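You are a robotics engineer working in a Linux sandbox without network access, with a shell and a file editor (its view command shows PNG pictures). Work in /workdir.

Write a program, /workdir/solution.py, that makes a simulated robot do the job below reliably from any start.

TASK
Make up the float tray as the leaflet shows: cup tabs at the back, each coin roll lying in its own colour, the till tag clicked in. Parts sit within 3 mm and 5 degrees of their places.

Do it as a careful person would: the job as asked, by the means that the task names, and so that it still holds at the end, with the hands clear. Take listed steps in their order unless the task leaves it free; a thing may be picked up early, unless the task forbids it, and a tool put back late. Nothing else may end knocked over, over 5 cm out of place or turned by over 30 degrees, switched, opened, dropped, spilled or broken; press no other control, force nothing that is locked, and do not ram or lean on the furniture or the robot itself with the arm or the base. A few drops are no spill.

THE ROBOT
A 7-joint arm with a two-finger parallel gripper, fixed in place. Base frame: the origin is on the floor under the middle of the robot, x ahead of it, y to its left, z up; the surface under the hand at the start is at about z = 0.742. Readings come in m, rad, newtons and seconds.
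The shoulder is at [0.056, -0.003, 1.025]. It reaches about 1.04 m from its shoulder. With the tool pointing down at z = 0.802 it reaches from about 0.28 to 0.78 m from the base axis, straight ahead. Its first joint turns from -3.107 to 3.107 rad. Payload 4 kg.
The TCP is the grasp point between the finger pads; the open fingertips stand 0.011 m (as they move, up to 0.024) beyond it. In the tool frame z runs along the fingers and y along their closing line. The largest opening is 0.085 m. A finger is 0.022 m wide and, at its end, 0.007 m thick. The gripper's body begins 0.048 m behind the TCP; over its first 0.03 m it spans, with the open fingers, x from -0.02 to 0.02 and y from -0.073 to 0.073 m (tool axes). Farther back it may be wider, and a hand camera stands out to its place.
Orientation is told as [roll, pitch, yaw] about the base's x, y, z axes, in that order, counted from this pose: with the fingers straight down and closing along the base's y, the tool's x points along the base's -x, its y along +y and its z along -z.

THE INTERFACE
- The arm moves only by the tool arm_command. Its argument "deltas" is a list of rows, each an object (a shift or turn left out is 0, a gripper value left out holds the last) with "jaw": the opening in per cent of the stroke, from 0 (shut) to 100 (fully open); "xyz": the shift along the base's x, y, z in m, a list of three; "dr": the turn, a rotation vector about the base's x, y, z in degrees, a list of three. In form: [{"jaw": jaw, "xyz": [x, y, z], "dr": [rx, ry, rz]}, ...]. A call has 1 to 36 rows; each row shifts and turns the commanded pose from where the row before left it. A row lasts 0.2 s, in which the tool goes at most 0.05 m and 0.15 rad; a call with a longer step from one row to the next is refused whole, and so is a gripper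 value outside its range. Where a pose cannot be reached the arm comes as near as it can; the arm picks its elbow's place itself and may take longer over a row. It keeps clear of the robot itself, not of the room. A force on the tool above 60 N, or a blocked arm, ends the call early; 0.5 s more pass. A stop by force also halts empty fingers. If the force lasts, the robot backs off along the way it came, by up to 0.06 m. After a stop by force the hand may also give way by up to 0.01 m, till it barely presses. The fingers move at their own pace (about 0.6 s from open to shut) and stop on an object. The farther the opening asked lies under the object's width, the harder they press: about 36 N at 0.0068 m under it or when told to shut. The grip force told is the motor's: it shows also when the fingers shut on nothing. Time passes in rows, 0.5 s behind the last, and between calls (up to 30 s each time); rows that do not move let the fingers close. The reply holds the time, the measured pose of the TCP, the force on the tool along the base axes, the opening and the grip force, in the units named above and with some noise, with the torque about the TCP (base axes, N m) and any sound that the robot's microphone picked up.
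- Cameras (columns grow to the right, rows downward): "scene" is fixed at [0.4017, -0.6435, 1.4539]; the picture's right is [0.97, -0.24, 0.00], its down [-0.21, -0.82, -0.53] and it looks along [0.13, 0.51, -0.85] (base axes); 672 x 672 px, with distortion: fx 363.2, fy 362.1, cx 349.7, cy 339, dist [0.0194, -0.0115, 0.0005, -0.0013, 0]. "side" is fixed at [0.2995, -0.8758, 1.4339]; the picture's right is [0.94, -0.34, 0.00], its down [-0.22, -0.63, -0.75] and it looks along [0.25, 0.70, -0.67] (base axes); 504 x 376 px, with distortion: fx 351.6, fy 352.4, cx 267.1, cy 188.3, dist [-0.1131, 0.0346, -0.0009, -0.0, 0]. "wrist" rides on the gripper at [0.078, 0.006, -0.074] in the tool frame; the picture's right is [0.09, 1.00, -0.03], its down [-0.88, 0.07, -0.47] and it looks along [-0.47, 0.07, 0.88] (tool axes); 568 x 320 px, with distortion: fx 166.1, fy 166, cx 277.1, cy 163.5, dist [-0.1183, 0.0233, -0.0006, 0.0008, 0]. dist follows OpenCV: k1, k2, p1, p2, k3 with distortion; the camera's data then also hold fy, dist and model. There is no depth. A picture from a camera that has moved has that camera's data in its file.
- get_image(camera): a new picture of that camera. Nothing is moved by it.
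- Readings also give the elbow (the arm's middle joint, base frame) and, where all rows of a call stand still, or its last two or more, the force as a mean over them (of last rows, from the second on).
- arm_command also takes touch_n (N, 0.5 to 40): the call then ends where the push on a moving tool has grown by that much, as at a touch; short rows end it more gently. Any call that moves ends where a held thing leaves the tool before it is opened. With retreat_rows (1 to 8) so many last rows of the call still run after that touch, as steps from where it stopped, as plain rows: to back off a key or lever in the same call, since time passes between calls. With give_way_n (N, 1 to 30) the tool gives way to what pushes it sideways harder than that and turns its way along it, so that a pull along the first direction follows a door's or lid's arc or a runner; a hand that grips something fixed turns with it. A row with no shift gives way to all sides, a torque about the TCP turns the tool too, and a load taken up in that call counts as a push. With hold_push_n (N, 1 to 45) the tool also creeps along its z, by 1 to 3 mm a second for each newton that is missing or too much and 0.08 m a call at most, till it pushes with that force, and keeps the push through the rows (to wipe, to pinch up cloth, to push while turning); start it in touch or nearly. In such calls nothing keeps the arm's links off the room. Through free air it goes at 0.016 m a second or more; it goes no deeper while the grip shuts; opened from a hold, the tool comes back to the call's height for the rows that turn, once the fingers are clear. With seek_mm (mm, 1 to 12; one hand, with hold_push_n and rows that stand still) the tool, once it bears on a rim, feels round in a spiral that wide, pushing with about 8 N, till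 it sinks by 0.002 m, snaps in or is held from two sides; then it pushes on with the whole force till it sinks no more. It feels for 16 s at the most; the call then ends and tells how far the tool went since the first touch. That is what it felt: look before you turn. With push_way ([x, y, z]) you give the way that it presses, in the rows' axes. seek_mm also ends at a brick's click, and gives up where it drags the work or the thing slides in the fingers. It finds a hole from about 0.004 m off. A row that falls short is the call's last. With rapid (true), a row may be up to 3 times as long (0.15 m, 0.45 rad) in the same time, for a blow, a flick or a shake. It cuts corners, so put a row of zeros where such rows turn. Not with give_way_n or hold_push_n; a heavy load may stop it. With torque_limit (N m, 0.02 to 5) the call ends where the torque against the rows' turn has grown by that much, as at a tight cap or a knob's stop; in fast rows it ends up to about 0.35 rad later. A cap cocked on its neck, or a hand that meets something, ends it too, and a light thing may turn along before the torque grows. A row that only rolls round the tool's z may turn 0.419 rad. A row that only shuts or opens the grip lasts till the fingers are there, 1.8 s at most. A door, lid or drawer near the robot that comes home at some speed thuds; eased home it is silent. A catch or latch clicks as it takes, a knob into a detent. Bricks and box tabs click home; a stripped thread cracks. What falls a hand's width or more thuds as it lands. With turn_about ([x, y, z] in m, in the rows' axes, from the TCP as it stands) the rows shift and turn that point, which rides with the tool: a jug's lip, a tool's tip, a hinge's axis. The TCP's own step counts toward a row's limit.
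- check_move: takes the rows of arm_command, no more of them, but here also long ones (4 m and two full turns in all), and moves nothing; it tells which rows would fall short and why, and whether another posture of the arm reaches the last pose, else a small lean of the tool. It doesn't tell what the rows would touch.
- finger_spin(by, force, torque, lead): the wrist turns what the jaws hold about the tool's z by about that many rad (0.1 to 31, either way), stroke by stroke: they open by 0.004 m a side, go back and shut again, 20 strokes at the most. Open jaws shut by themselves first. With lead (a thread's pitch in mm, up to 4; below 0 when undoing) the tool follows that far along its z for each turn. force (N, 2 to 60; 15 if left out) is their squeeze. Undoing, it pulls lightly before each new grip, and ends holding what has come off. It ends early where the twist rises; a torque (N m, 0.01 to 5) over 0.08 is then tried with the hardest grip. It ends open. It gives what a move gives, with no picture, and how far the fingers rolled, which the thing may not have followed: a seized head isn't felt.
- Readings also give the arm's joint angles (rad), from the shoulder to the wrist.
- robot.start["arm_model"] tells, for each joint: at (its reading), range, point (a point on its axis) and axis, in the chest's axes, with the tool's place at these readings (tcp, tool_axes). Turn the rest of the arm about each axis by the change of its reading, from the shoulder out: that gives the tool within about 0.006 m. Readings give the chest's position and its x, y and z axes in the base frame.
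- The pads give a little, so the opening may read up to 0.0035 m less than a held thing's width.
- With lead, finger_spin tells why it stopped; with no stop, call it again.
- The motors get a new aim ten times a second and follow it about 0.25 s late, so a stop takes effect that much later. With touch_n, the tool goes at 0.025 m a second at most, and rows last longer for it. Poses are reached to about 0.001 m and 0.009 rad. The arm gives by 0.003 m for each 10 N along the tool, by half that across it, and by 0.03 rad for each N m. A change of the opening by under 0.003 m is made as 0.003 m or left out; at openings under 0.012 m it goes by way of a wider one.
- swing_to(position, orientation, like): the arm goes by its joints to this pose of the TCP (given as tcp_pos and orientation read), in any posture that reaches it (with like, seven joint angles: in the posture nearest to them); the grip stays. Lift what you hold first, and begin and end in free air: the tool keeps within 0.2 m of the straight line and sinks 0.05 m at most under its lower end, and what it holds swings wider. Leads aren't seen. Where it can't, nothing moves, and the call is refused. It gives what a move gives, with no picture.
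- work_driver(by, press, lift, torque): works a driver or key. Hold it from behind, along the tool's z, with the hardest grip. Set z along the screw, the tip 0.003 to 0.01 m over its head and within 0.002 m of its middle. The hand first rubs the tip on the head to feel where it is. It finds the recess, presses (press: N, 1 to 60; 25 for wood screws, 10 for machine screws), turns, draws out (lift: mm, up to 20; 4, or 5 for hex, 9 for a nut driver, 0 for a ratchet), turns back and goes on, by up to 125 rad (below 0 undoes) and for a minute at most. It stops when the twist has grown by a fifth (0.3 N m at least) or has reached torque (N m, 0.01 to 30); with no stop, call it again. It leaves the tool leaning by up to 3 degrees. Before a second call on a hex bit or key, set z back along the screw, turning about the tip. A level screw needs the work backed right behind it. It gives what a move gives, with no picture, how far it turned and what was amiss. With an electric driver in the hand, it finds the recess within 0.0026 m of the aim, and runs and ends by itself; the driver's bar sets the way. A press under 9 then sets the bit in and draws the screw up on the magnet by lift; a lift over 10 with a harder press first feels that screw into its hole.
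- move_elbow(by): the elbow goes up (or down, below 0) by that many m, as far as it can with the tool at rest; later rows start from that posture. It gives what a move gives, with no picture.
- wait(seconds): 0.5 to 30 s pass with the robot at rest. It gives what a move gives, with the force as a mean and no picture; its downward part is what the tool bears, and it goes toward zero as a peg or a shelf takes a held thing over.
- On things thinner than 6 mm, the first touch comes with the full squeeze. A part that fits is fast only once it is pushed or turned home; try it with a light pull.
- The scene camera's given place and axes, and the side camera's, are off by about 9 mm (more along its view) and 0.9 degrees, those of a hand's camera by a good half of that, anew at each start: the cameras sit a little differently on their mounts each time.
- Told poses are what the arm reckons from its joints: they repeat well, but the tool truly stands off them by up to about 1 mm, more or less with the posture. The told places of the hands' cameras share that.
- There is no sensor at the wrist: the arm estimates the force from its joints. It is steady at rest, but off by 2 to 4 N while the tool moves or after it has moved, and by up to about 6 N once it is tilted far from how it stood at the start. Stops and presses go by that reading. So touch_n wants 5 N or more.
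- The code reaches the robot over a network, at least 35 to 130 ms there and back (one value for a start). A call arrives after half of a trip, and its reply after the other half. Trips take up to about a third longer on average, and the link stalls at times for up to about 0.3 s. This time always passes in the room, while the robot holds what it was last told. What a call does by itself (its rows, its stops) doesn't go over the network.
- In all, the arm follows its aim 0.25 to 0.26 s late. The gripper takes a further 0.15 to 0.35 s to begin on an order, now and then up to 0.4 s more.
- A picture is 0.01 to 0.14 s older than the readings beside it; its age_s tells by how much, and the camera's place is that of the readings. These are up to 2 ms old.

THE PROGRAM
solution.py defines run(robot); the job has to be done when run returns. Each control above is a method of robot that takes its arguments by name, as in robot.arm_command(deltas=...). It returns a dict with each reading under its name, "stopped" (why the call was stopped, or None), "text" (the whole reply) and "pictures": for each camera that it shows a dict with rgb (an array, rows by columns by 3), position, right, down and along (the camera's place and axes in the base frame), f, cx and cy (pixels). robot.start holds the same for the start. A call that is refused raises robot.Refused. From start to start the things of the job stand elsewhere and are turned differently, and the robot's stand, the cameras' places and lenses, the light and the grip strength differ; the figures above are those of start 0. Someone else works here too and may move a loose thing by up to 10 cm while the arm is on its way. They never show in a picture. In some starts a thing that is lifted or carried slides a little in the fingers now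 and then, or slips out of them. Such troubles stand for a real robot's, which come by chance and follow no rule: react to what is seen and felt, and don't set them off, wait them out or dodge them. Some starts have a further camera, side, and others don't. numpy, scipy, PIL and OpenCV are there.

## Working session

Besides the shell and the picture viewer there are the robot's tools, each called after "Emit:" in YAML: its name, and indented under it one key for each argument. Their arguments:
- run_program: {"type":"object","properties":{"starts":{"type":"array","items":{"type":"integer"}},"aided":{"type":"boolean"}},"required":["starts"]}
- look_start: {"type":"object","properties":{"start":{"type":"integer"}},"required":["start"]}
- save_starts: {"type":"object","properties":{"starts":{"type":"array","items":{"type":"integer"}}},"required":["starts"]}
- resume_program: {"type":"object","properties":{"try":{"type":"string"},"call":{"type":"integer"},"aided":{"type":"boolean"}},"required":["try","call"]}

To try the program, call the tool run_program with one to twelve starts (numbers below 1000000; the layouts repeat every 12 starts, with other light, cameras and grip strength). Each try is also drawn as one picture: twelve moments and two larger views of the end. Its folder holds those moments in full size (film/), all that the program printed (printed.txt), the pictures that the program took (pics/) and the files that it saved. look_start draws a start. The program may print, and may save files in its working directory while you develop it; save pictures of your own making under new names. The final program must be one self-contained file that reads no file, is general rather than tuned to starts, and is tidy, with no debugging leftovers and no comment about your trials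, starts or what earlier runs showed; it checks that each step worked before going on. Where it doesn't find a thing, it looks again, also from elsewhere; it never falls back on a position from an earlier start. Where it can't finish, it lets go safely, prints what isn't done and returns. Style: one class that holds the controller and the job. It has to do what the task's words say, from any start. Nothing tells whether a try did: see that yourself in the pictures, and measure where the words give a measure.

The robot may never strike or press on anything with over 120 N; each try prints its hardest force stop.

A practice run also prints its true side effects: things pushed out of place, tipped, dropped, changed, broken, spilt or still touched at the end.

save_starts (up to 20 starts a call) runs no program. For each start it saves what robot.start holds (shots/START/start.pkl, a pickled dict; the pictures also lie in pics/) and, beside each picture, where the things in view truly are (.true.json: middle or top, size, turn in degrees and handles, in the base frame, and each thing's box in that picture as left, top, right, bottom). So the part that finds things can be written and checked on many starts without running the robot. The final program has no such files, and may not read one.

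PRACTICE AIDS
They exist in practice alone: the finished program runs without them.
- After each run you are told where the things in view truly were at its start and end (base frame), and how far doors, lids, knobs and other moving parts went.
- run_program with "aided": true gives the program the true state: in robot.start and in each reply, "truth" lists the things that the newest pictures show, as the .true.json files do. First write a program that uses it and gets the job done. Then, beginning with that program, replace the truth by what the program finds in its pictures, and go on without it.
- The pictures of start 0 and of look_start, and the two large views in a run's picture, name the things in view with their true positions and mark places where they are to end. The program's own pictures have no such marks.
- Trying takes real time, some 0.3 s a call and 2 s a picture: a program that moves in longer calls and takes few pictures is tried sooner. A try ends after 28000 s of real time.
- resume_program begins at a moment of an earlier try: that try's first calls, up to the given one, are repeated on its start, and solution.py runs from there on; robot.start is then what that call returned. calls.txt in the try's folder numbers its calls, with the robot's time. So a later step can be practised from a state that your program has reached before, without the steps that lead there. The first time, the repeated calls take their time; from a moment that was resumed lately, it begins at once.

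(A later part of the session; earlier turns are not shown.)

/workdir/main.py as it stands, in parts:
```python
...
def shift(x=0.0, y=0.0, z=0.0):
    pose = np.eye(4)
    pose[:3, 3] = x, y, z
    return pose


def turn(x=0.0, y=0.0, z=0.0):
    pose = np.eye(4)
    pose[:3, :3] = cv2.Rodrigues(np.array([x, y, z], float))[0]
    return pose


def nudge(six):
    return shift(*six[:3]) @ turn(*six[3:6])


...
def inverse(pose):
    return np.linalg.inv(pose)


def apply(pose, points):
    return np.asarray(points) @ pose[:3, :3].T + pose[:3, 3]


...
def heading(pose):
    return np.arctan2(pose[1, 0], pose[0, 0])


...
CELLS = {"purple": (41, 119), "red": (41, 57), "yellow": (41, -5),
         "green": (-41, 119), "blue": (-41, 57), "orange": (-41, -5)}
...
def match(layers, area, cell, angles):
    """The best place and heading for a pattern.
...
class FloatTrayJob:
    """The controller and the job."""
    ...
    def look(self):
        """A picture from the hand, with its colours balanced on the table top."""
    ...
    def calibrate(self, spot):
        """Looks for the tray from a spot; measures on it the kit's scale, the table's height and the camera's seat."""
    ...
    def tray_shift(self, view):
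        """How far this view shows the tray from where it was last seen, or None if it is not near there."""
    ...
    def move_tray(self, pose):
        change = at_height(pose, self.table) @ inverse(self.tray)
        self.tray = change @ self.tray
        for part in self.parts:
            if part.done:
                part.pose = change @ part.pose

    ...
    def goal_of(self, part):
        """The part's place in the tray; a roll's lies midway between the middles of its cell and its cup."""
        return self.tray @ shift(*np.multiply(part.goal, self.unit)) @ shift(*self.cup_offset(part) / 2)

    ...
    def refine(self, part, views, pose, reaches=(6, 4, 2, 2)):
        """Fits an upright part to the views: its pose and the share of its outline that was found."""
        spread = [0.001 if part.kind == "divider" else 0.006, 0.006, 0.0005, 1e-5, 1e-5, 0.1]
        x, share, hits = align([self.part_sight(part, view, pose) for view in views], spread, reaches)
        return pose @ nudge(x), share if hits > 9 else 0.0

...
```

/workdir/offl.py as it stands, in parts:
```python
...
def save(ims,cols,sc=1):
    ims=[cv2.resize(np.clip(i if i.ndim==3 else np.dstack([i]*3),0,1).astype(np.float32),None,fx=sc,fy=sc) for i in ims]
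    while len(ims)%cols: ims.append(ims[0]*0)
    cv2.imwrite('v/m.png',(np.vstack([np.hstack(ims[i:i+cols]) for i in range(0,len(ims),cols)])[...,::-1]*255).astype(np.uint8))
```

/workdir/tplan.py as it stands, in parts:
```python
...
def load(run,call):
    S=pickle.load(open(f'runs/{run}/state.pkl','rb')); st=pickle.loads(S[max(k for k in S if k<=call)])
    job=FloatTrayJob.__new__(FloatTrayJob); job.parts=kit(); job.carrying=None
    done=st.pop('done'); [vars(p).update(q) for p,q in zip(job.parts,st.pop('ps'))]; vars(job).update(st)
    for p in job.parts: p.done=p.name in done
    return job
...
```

View /workdir/v/m.png

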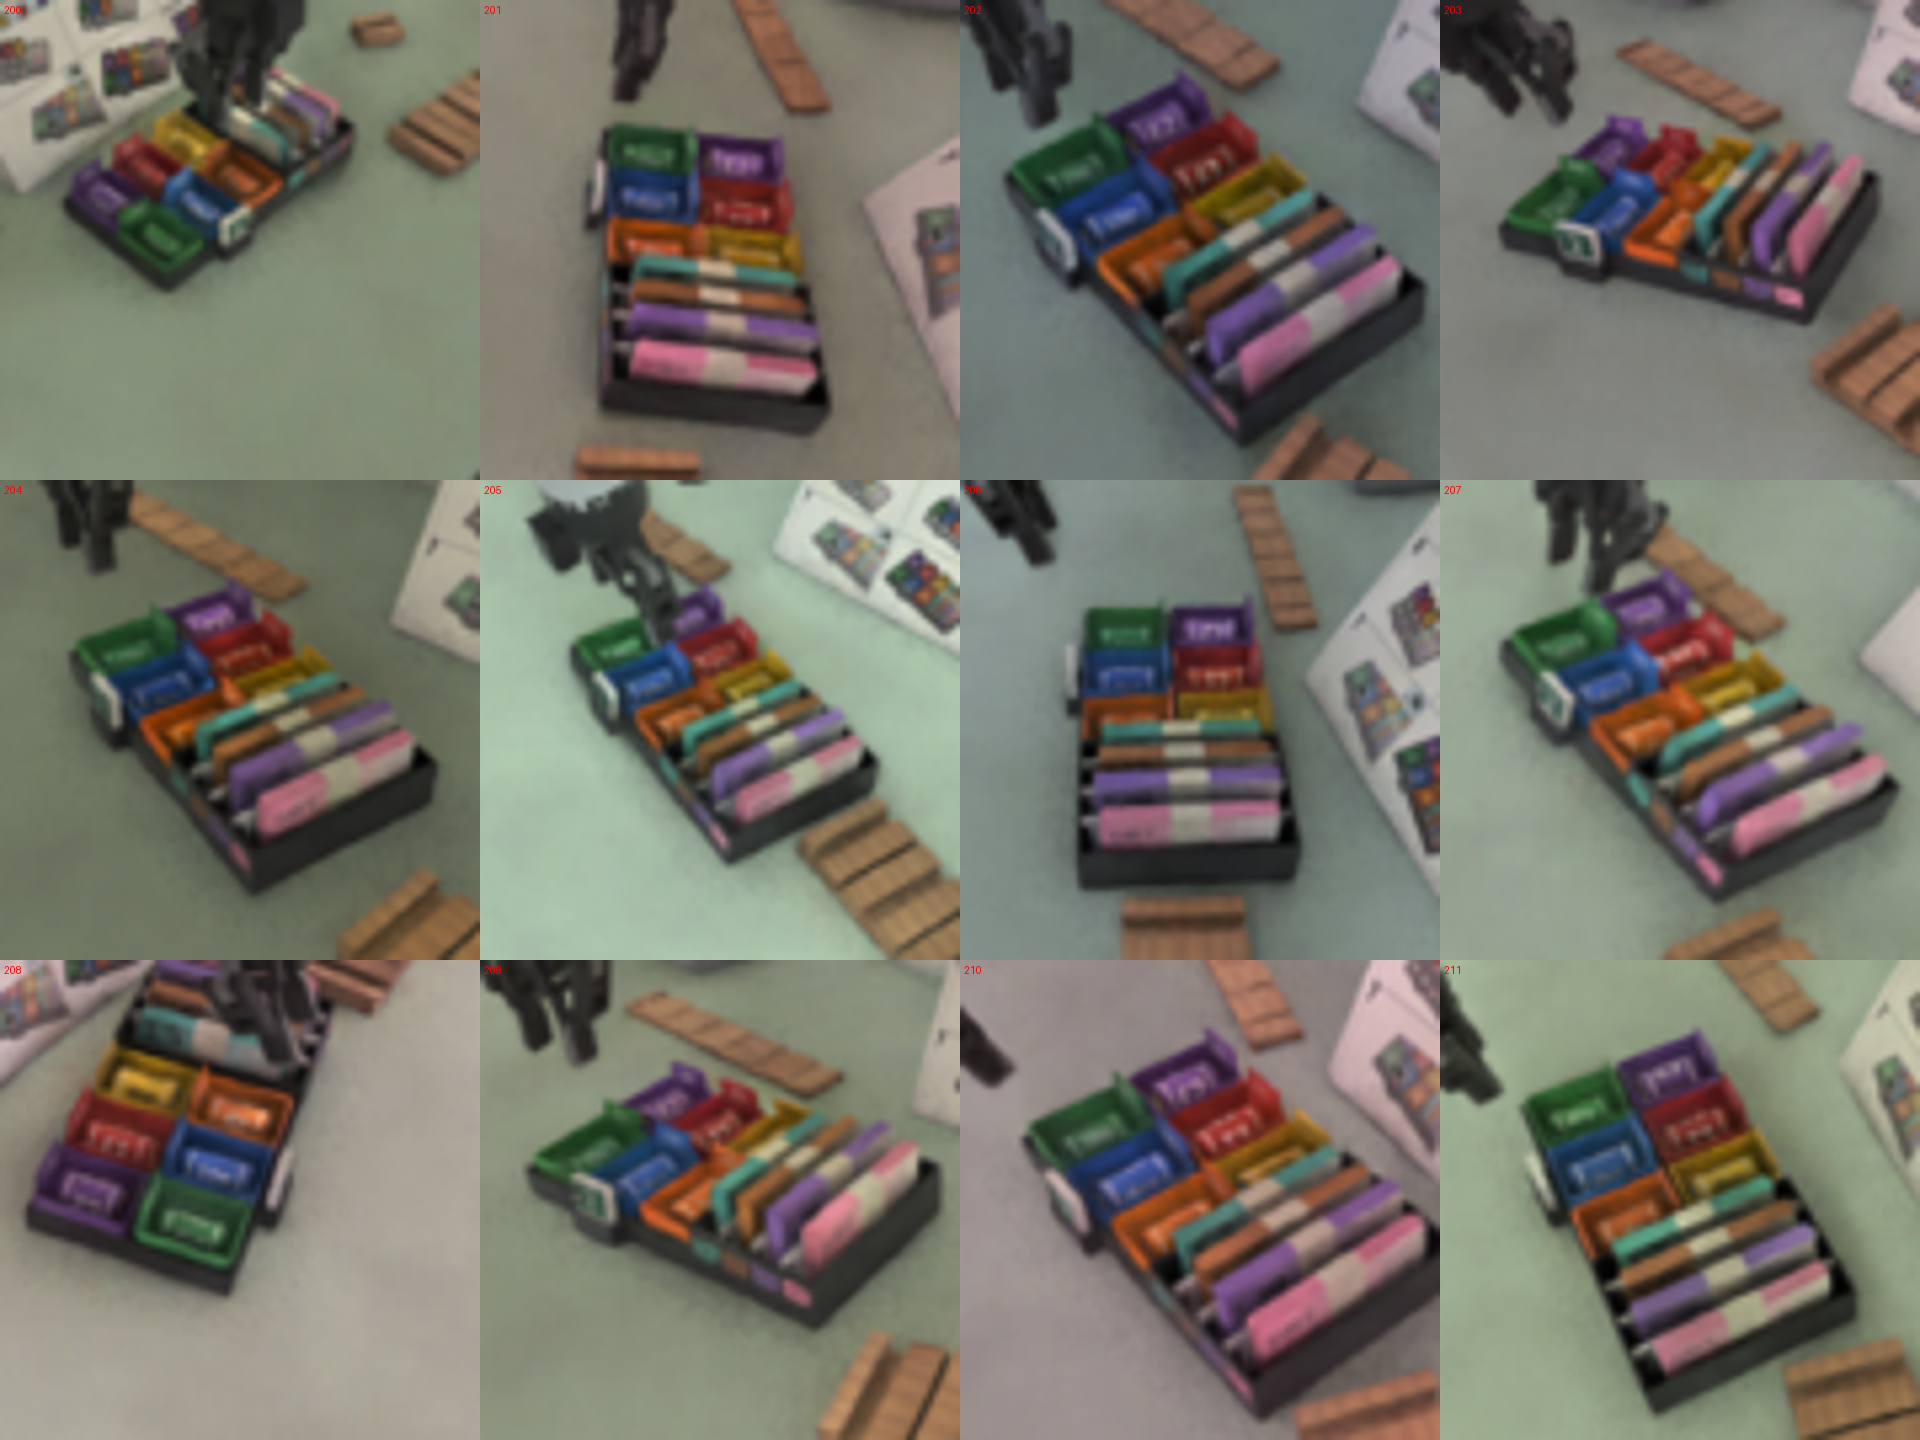

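```bash
cd /workdir && cat > ring.py <<'E'
import glob,json,sys,numpy as np
for d in sorted(glob.glob(f'runs/{sys.argv[1]}_start*')):
    F=sorted(glob.glob(d+'/pics/*_wrist.json')); Z=np.array([json.load(open(f))['position'][2] for f in F])
    hit=[F[i].split('/')[-1][:-11] for i in range(len(Z)-4) if np.ptp(Z[i:i+5]-[.30,.24,.22,.24,.25])<0.02]
    sv=[F[i].split('/')[-1][:-11] for i in range(len(Z)-5) if np.ptp(Z[i:i+6]-[.36,.33,.32,.30,.32,.32])<0.02]
    print(d,len(F),'ring',hit,'surveys',sv)
E
python3 ring.py 022
python3 - <<'E'
from PIL import Image,ImageDraw
N=[638,640,660,662,664,666,668,678,697]
import glob
F=sorted(glob.glob('/workdir/runs/022_start205/pics/*_wrist.png'))[-16:-4]
w,h=Image.open(F[0]).size
M=Image.new('RGB',(w*3,h*4))
for i,f in enumerate(F):
    im=Image.open(f).convert('RGB'); ImageDraw.Draw(im).text((4,4),f[-13:],fill=(255,0,0)); M.paste(im,(i%3*w,i//3*h))
M.save('/workdir/v/m.png'); print(M.size)
E
tail -62 runs/022_start205/calls.txt | awk '{printf "%s:%s:%s ", $1,$2,substr($4,1,3)}'
```

```text
runs/022_start200 159 ring [] surveys ['023', '225', '378', '427', '735']
runs/022_start201 161 ring [] surveys ['023', '235', '430', '584', '749']
runs/022_start202 158 ring [] surveys ['023', '239', '316', '444', '715']
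runs/022_start203 154 ring [] surveys ['023', '227', '252', '436', '657']
runs/022_start204 154 ring [] surveys ['023', '223', '403', '755']
runs/022_start205 161 ring ['621', '632', '660'] surveys ['023', '230', '410', '596']
runs/022_start206 151 ring [] surveys ['023', '225', '407', '743']
runs/022_start207 151 ring [] surveys ['023', '220', '422', '691']
runs/022_start208 153 ring [] surveys ['023', '284', '478', '691']
runs/022_start209 146 ring [] surveys ['023', '220', '398', '661']
runs/022_start210 176 ring ['277', '289', '319'] surveys ['023', '246', '521', '805']
runs/022_start211 153 ring [] surveys ['023', '228', '337', '431', '648']
(1704, 1280)
584:965.5:arm 585:965.5:get 586:967.7:arm 587:967.8:get 588:974.5:arm 589:977.4:arm 590:979.0:arm 591:980.5:arm 592:983.7:arm 593:984.9:arm 594:986.2:arm 595:988.0:arm 596:989.8:arm 597:993.5:arm 598:996.7:arm 599:998.3:arm 600:999.8:arm 601:1002.0:arm 602:1003.6:arm 603:1005.3:arm 604:1007.1:arm 605:1011.1:arm 606:1011.1:get 607:1013.3:arm 608:1013.4:get 609:1015.8:arm 610:1015.8:get 611:1018.2:arm 612:1018.2:get 613:1020.4:arm 614:1020.5:get 615:1025.1:arm 616:1027.0:arm 617:1028.6:arm 618:1030.2:arm 619:1032.1:arm 620:1033.8:arm 621:1035.2:arm 622:1036.8:arm 623:1039.7:arm 624:1039.8:get 625:1041.6:arm 626:1043.5:arm 627:1045.5:arm 628:1047.6:arm 629:1049.8:arm 630:1051.1:arm 631:1052.9:arm 632:1054.5:arm 633:1056.4:arm 634:1056.5:get 635:1058.3:arm 636:1058.4:get 637:1060.2:arm 638:1060.3:get 639:1062.5:arm 640:1062.6:get 641:1064.4:arm 642:1064.5:get 643:1066.3:arm 644:1066.3:get 645:1068.2:arm 
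```

View /workdir/v/m.png

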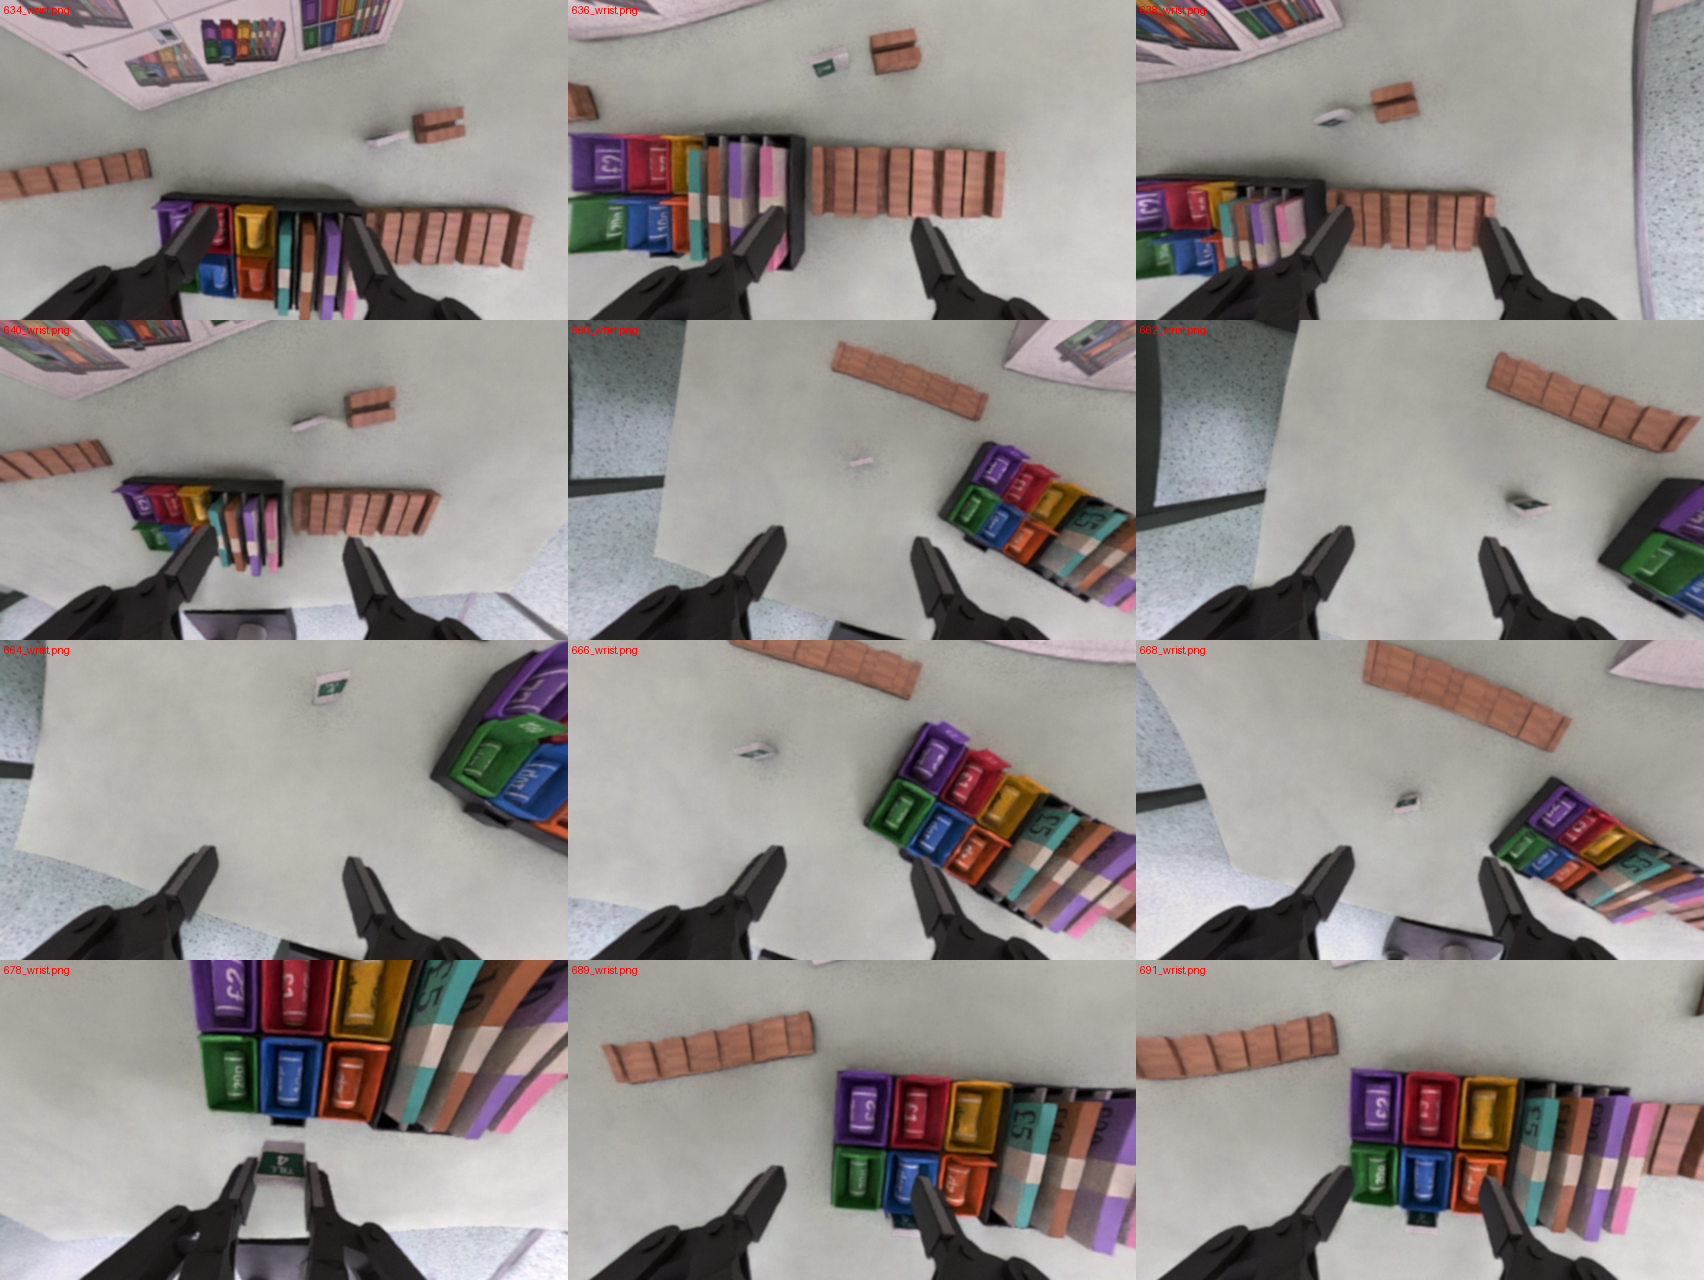

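```bash
cd /workdir && python3 - <<'E'
from PIL import Image,ImageDraw
import glob
F=[f for f in sorted(glob.glob('/workdir/runs/022_start210/pics/*_wrist.png')) if 256<=int(f[-13:-10])<=345]
F=[F[i] for i in (1,3,4,6,9,11,14,16,len(F)-1)]
w,h=Image.open(F[0]).size
M=Image.new('RGB',(w*3,h*3))
for i,f in enumerate(F):
    im=Image.open(f).convert('RGB'); ImageDraw.Draw(im).text((4,4),f[-13:],fill=(255,0,0)); M.paste(im,(i%3*w,i//3*h))
M.save('/workdir/v/m.png'); print(M.size)
E
cat > fine.py <<'E'
# offline: recalibrate from a run's pictures, then fit tray, cups and rolls jointly in the last top views
import sys,glob,json,pickle,numpy as np
from PIL import Image
from main import *
np.set_printoptions(precision=1,suppress=True,linewidth=200)
def pic(f):
    p=json.load(open(f[:-4]+'.json')); p['rgb']=np.array(Image.open(f).convert('RGB')); return p
for s in map(int,sys.argv[2:]):
    F=sorted(glob.glob(f'runs/{sys.argv[1]}_start{s}/pics/*_wrist.png'))
    class R: start=pickle.load(open(f'shots/{s}/start.pkl','rb')); q=F[1:8]; get_image=lambda self,camera:{'pictures':{'wrist':pic(R.q.pop(0))}}
    j=FloatTrayJob(R()); j.look_down=lambda *a,**k:j.look()
    assert j.calibrate((0,0,0))
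    P=[json.load(open(f[:-4]+'.json'))['position'] for f in F]
    top=[f for f,p in zip(F,P) if abs(p[2]-j.table-0.2)<0.004 and np.hypot(*(np.array(p[:2])-apply(j.tray,[0,.057,0])[:2]))<0.11][-6:]
    R.q=list(top); V=[j.look() for _ in top]
    for p in j.parts[:-1]: p.done=True; p.pose=j.tray@shift(*np.multiply(p.goal,j.unit))
    X=[j.tray_shift(v) for v in V]; X=np.array([x for x in X if x is not None]); j.move_tray(j.tray@nudge(X.mean(0)))
    print(s,'unit %.3f'%(j.unit*1e3),'tray centre',apply(j.tray,[-7.5*j.unit,0,0])[:2]*1e3,'yaw %.2f'%(np.degrees(heading(j.tray))-90),'shift',X.mean(0)[:2]*1e3)
    for kind in ('cup','bundle'):
        o=[]
        for p in j.parts:
            if p.kind==kind:
                g=j.goal_of(p); q,sh=j.refine(p,V,g,(4,3,2)); d=(inverse(g)@q)[:2,3]*1e3; o.append('%s %s'%(p.colour[:3],d))
        print('   ',kind,' '.join(o))
E
python3 fine.py 022 200 208 210
```

```text
(1704, 960)
200 unit 0.925 tray centre [580.4 -13.1] yaw -87.88 shift [-0.1  0.3]
    cup pur [-1.2 -0.1] red [0.  0.8] yel [-1.1  0.8] gre [ 0.7 -0.5] blu [0.7 0.4] ora [1.  0.4]
    bundle tea [ 0.1 -0.2] bro [-0.4  0.7] vio [ 0. -0.] pin [0. 0.]
208 unit 0.988 tray centre [538.6 -42.4] yaw -72.05 shift [-1.2  0.6]
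    cup pur [-0.1  0.6] red [-0.7  0.9] yel [-0.6  1.5] gre [-0.7 -0.9] blu [-2.3  0.4] ora [-0.4  1.8]
    bundle tea [ 0.5 -0.3] bro [0.3 0.2] vio [-0.1  0.3] pin [1.8 2.3]
210 unit 1.062 tray centre [548.  -11.2] yaw -81.75 shift [-0.2 -0.2]
    cup pur [-0.1 -1.1] red [-2.6 -0.4] yel [-2.  -0.5] gre [-1.2 -0.3] blu [-4.   0.4] ora [-2.4  0.2]
    bundle tea [-0.5 -0.1] bro [-1.5 -1.1] vio [-1.2 -0. ] pin [-2.2  1.5]
```

View /workdir/v/m.png

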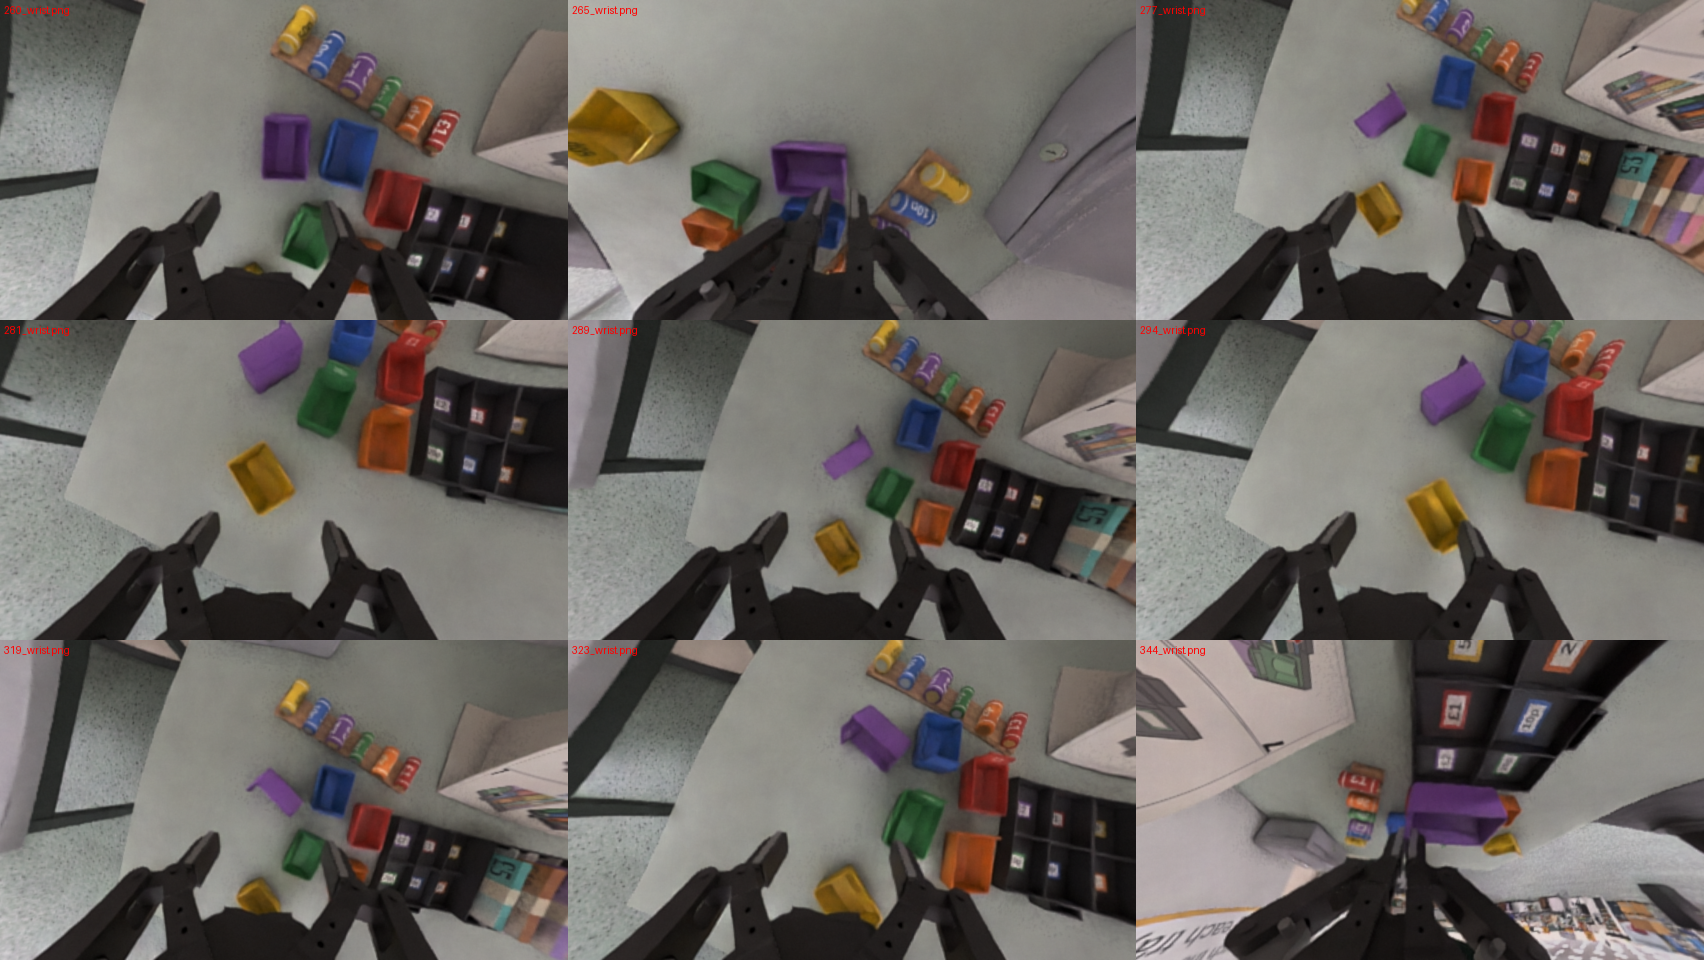

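```bash
cd /workdir; cat > bias.py <<'E'
import re,numpy as np
from main import *
np.set_printoptions(precision=1,suppress=True,linewidth=200)
SC=[1.026,.983,1.068,1.073,.996,1.078,1.076,1.012,.927,1.052,1.053,1.054]
D={}
for f in ('tr16.py','tr22.py'):
    D.update({int(a):b for a,b in re.findall(r'(\d{3}):"([-\d ]+)"',open(f).read())})
import glob,pickle
Y={}
for d in glob.glob('runs/0[12]*_start*/state.pkl'):
    m=re.match(r'runs/(\d+)_start(\d+)',d)
    if int(m[1])>=16:
        S=pickle.load(open(d,'rb')); Y.setdefault(int(m[2])%12,[]).append(pickle.loads(S[min(S)]))
T0={0:(550,-121),1:(527,-38),2:(570,-156),3:(566,5),4:(540,-43),5:(559,-82),6:(549,-11),7:(542,-54),8:(579,-14),9:(562,-128),10:(551,22),11:(533,-81)}
E=[];YW={}
for l,sts in sorted(Y.items()):
    h=np.degrees([heading(s['tray']) for s in sts]); YW[l]=np.radians(np.median(h))
    e=np.array([(apply(s['tray'],[-7.5*s['unit'],0,0])[:2]*1e3-T0[l])@s['tray'][:2,:2] for s in sts]); E+=list(e)
    print(l,'yaw',np.round(h,1),'u',e[:,0],'v',e[:,1])
print('my tray - truth',np.mean(E,0),np.std(E,0))
N=np.array(list(CELLS.values()),float); A=[]
for s,t in D.items():
    P=np.array(t.split(),float).reshape(-1,2); u=SC[s%12]; R=turn(z=YW[s%12])[:2,:2]; G=P[0]+(N+[7.5,0])*u@R.T
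    A.append([(P[1:13:2]-G)@R,(P[2:13:2]-G)@R])
A=np.array(A)
for k,n in enumerate(('cup','roll')):
    print(n,'mean u',A[:,k,:,0].mean(0),'v',A[:,k,:,1].mean(0),'sd u',A[:,k,:,0].std(0),'v',A[:,k,:,1].std(0), 'all',A[:,k].mean((0,1)))
    r=np.linalg.norm(A[:,k],axis=-1); print('   worst per try',r.max(1))
E
python3 bias.py
```

```text
0 yaw [-21.2 -21.6 -21.5 -21.1 -21.7 -21.2] u [-0.   1.  -0.3  0.   1.  -0.4] v [ 0.8  1.6  0.3  0.6  1.6 -0.9]
1 yaw [-9.9 -9.9 -9.9 -9.9 -9.9] u [-1.1  0.1  0.   0.1  0.3] v [0.3 1.1 0.6 0.6 1.4]
2 yaw [-15.1 -15.  -15.1 -14.9 -15. ] u [0.3 0.4 0.4 0.5 0.4] v [-0.3 -0.3 -0.1 -0.2 -0.1]
3 yaw [4.  4.1 3.9 4.3 4.  4.  4.  4.2] u [-0.   0.  -1.  -0.4  0.  -0.7 -0.9 -0.5] v [-0.4 -0.3 -0.8  0.2 -0.4 -0.6 -0.6  0.3]
4 yaw [17.9 18.1 17.6] u [-1.   0.2  0.9] v [-0.1 -0.5 -0.1]
5 yaw [0.8 0.8 0.9] u [0.1 0.5 0.6] v [0.6 0.4 0.4]
6 yaw [9.  8.9 8.7] u [ 0.4 -0.1  0. ] v [0.3 0.4 0.7]
7 yaw [-8.4 -8.  -7.7] u [-0.7  0.5 -0.1] v [ 0.6  0.7 -0.3]
8 yaw [1.3 1.4 1.7 1.5 1.7] u [0.  0.7 0.7 0.1 0.7] v [-0.1  0.2  0.1 -0.2  0.2]
9 yaw [-14.3 -13.9 -13.9] u [-0.5  0.3  0.3] v [ 0.1 -0.   0. ]
10 yaw [-0.6  0.2 -0.4] u [0.2 1.  0.1] v [-0.   0.4 -0.2]
11 yaw [15.2 14.8 14.8] u [-0.1 -0.5 -0.1] v [-0.4 -0.   0.7]
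my tray - truth [0.1 0.2] [0.5 0.6]
cup mean u [ 0.1 -0.2 -0.6  0.6 -0.  -0.2] v [-0.4  0.2  0.8 -0.3  0.1  0.3] sd u [1.1 0.8 0.8 0.9 0.6 0.7] v [1.1 0.8 0.8 0.8 0.7 0.9] all [-0.   0.1]
   worst per try [1.8 2.1 2.  2.1 1.8 1.3 1.5 1.7 2.  1.1 1.9 1.2 3.2 2.4 1.5 2.1 1.5 1.5 1.6 2.1 2.  2.1 2.8 1.7]
roll mean u [ 0.2 -0.6 -0.2  0.3 -0.1 -0.1] v [-0.   0.6  0.8 -0.4  0.2  0.6] sd u [1.  1.  0.7 0.9 0.7 0.8] v [1.2 1.2 1.3 0.7 0.9 1.1] all [-0.1  0.3]
   worst per try [1.4 3.  1.7 2.9 2.1 2.4 2.4 1.7 2.4 2.7 2.1 2.3 2.7 2.7 2.  2.1 1.7 2.2 1.8 2.3 2.3 1.8 2.  2.8]
```

```bash
cd /workdir && cmp solution.py runs/022_start211/solution.py && echo "solution.py is the file that was tried"; grep -n -i -E "truth|debug|open\(|pickle|todo" solution.py; grep -n "print(" solution.py; grep -c "^class " solution.py
```

```text
solution.py is the file that was tried
1575:            print("The float tray was not found.")
1601:            print(f"Stopped early: {trouble!r}")
1604:        print("Not done: " + ", ".join(missing) if missing else "The float tray is made up.")
1
```

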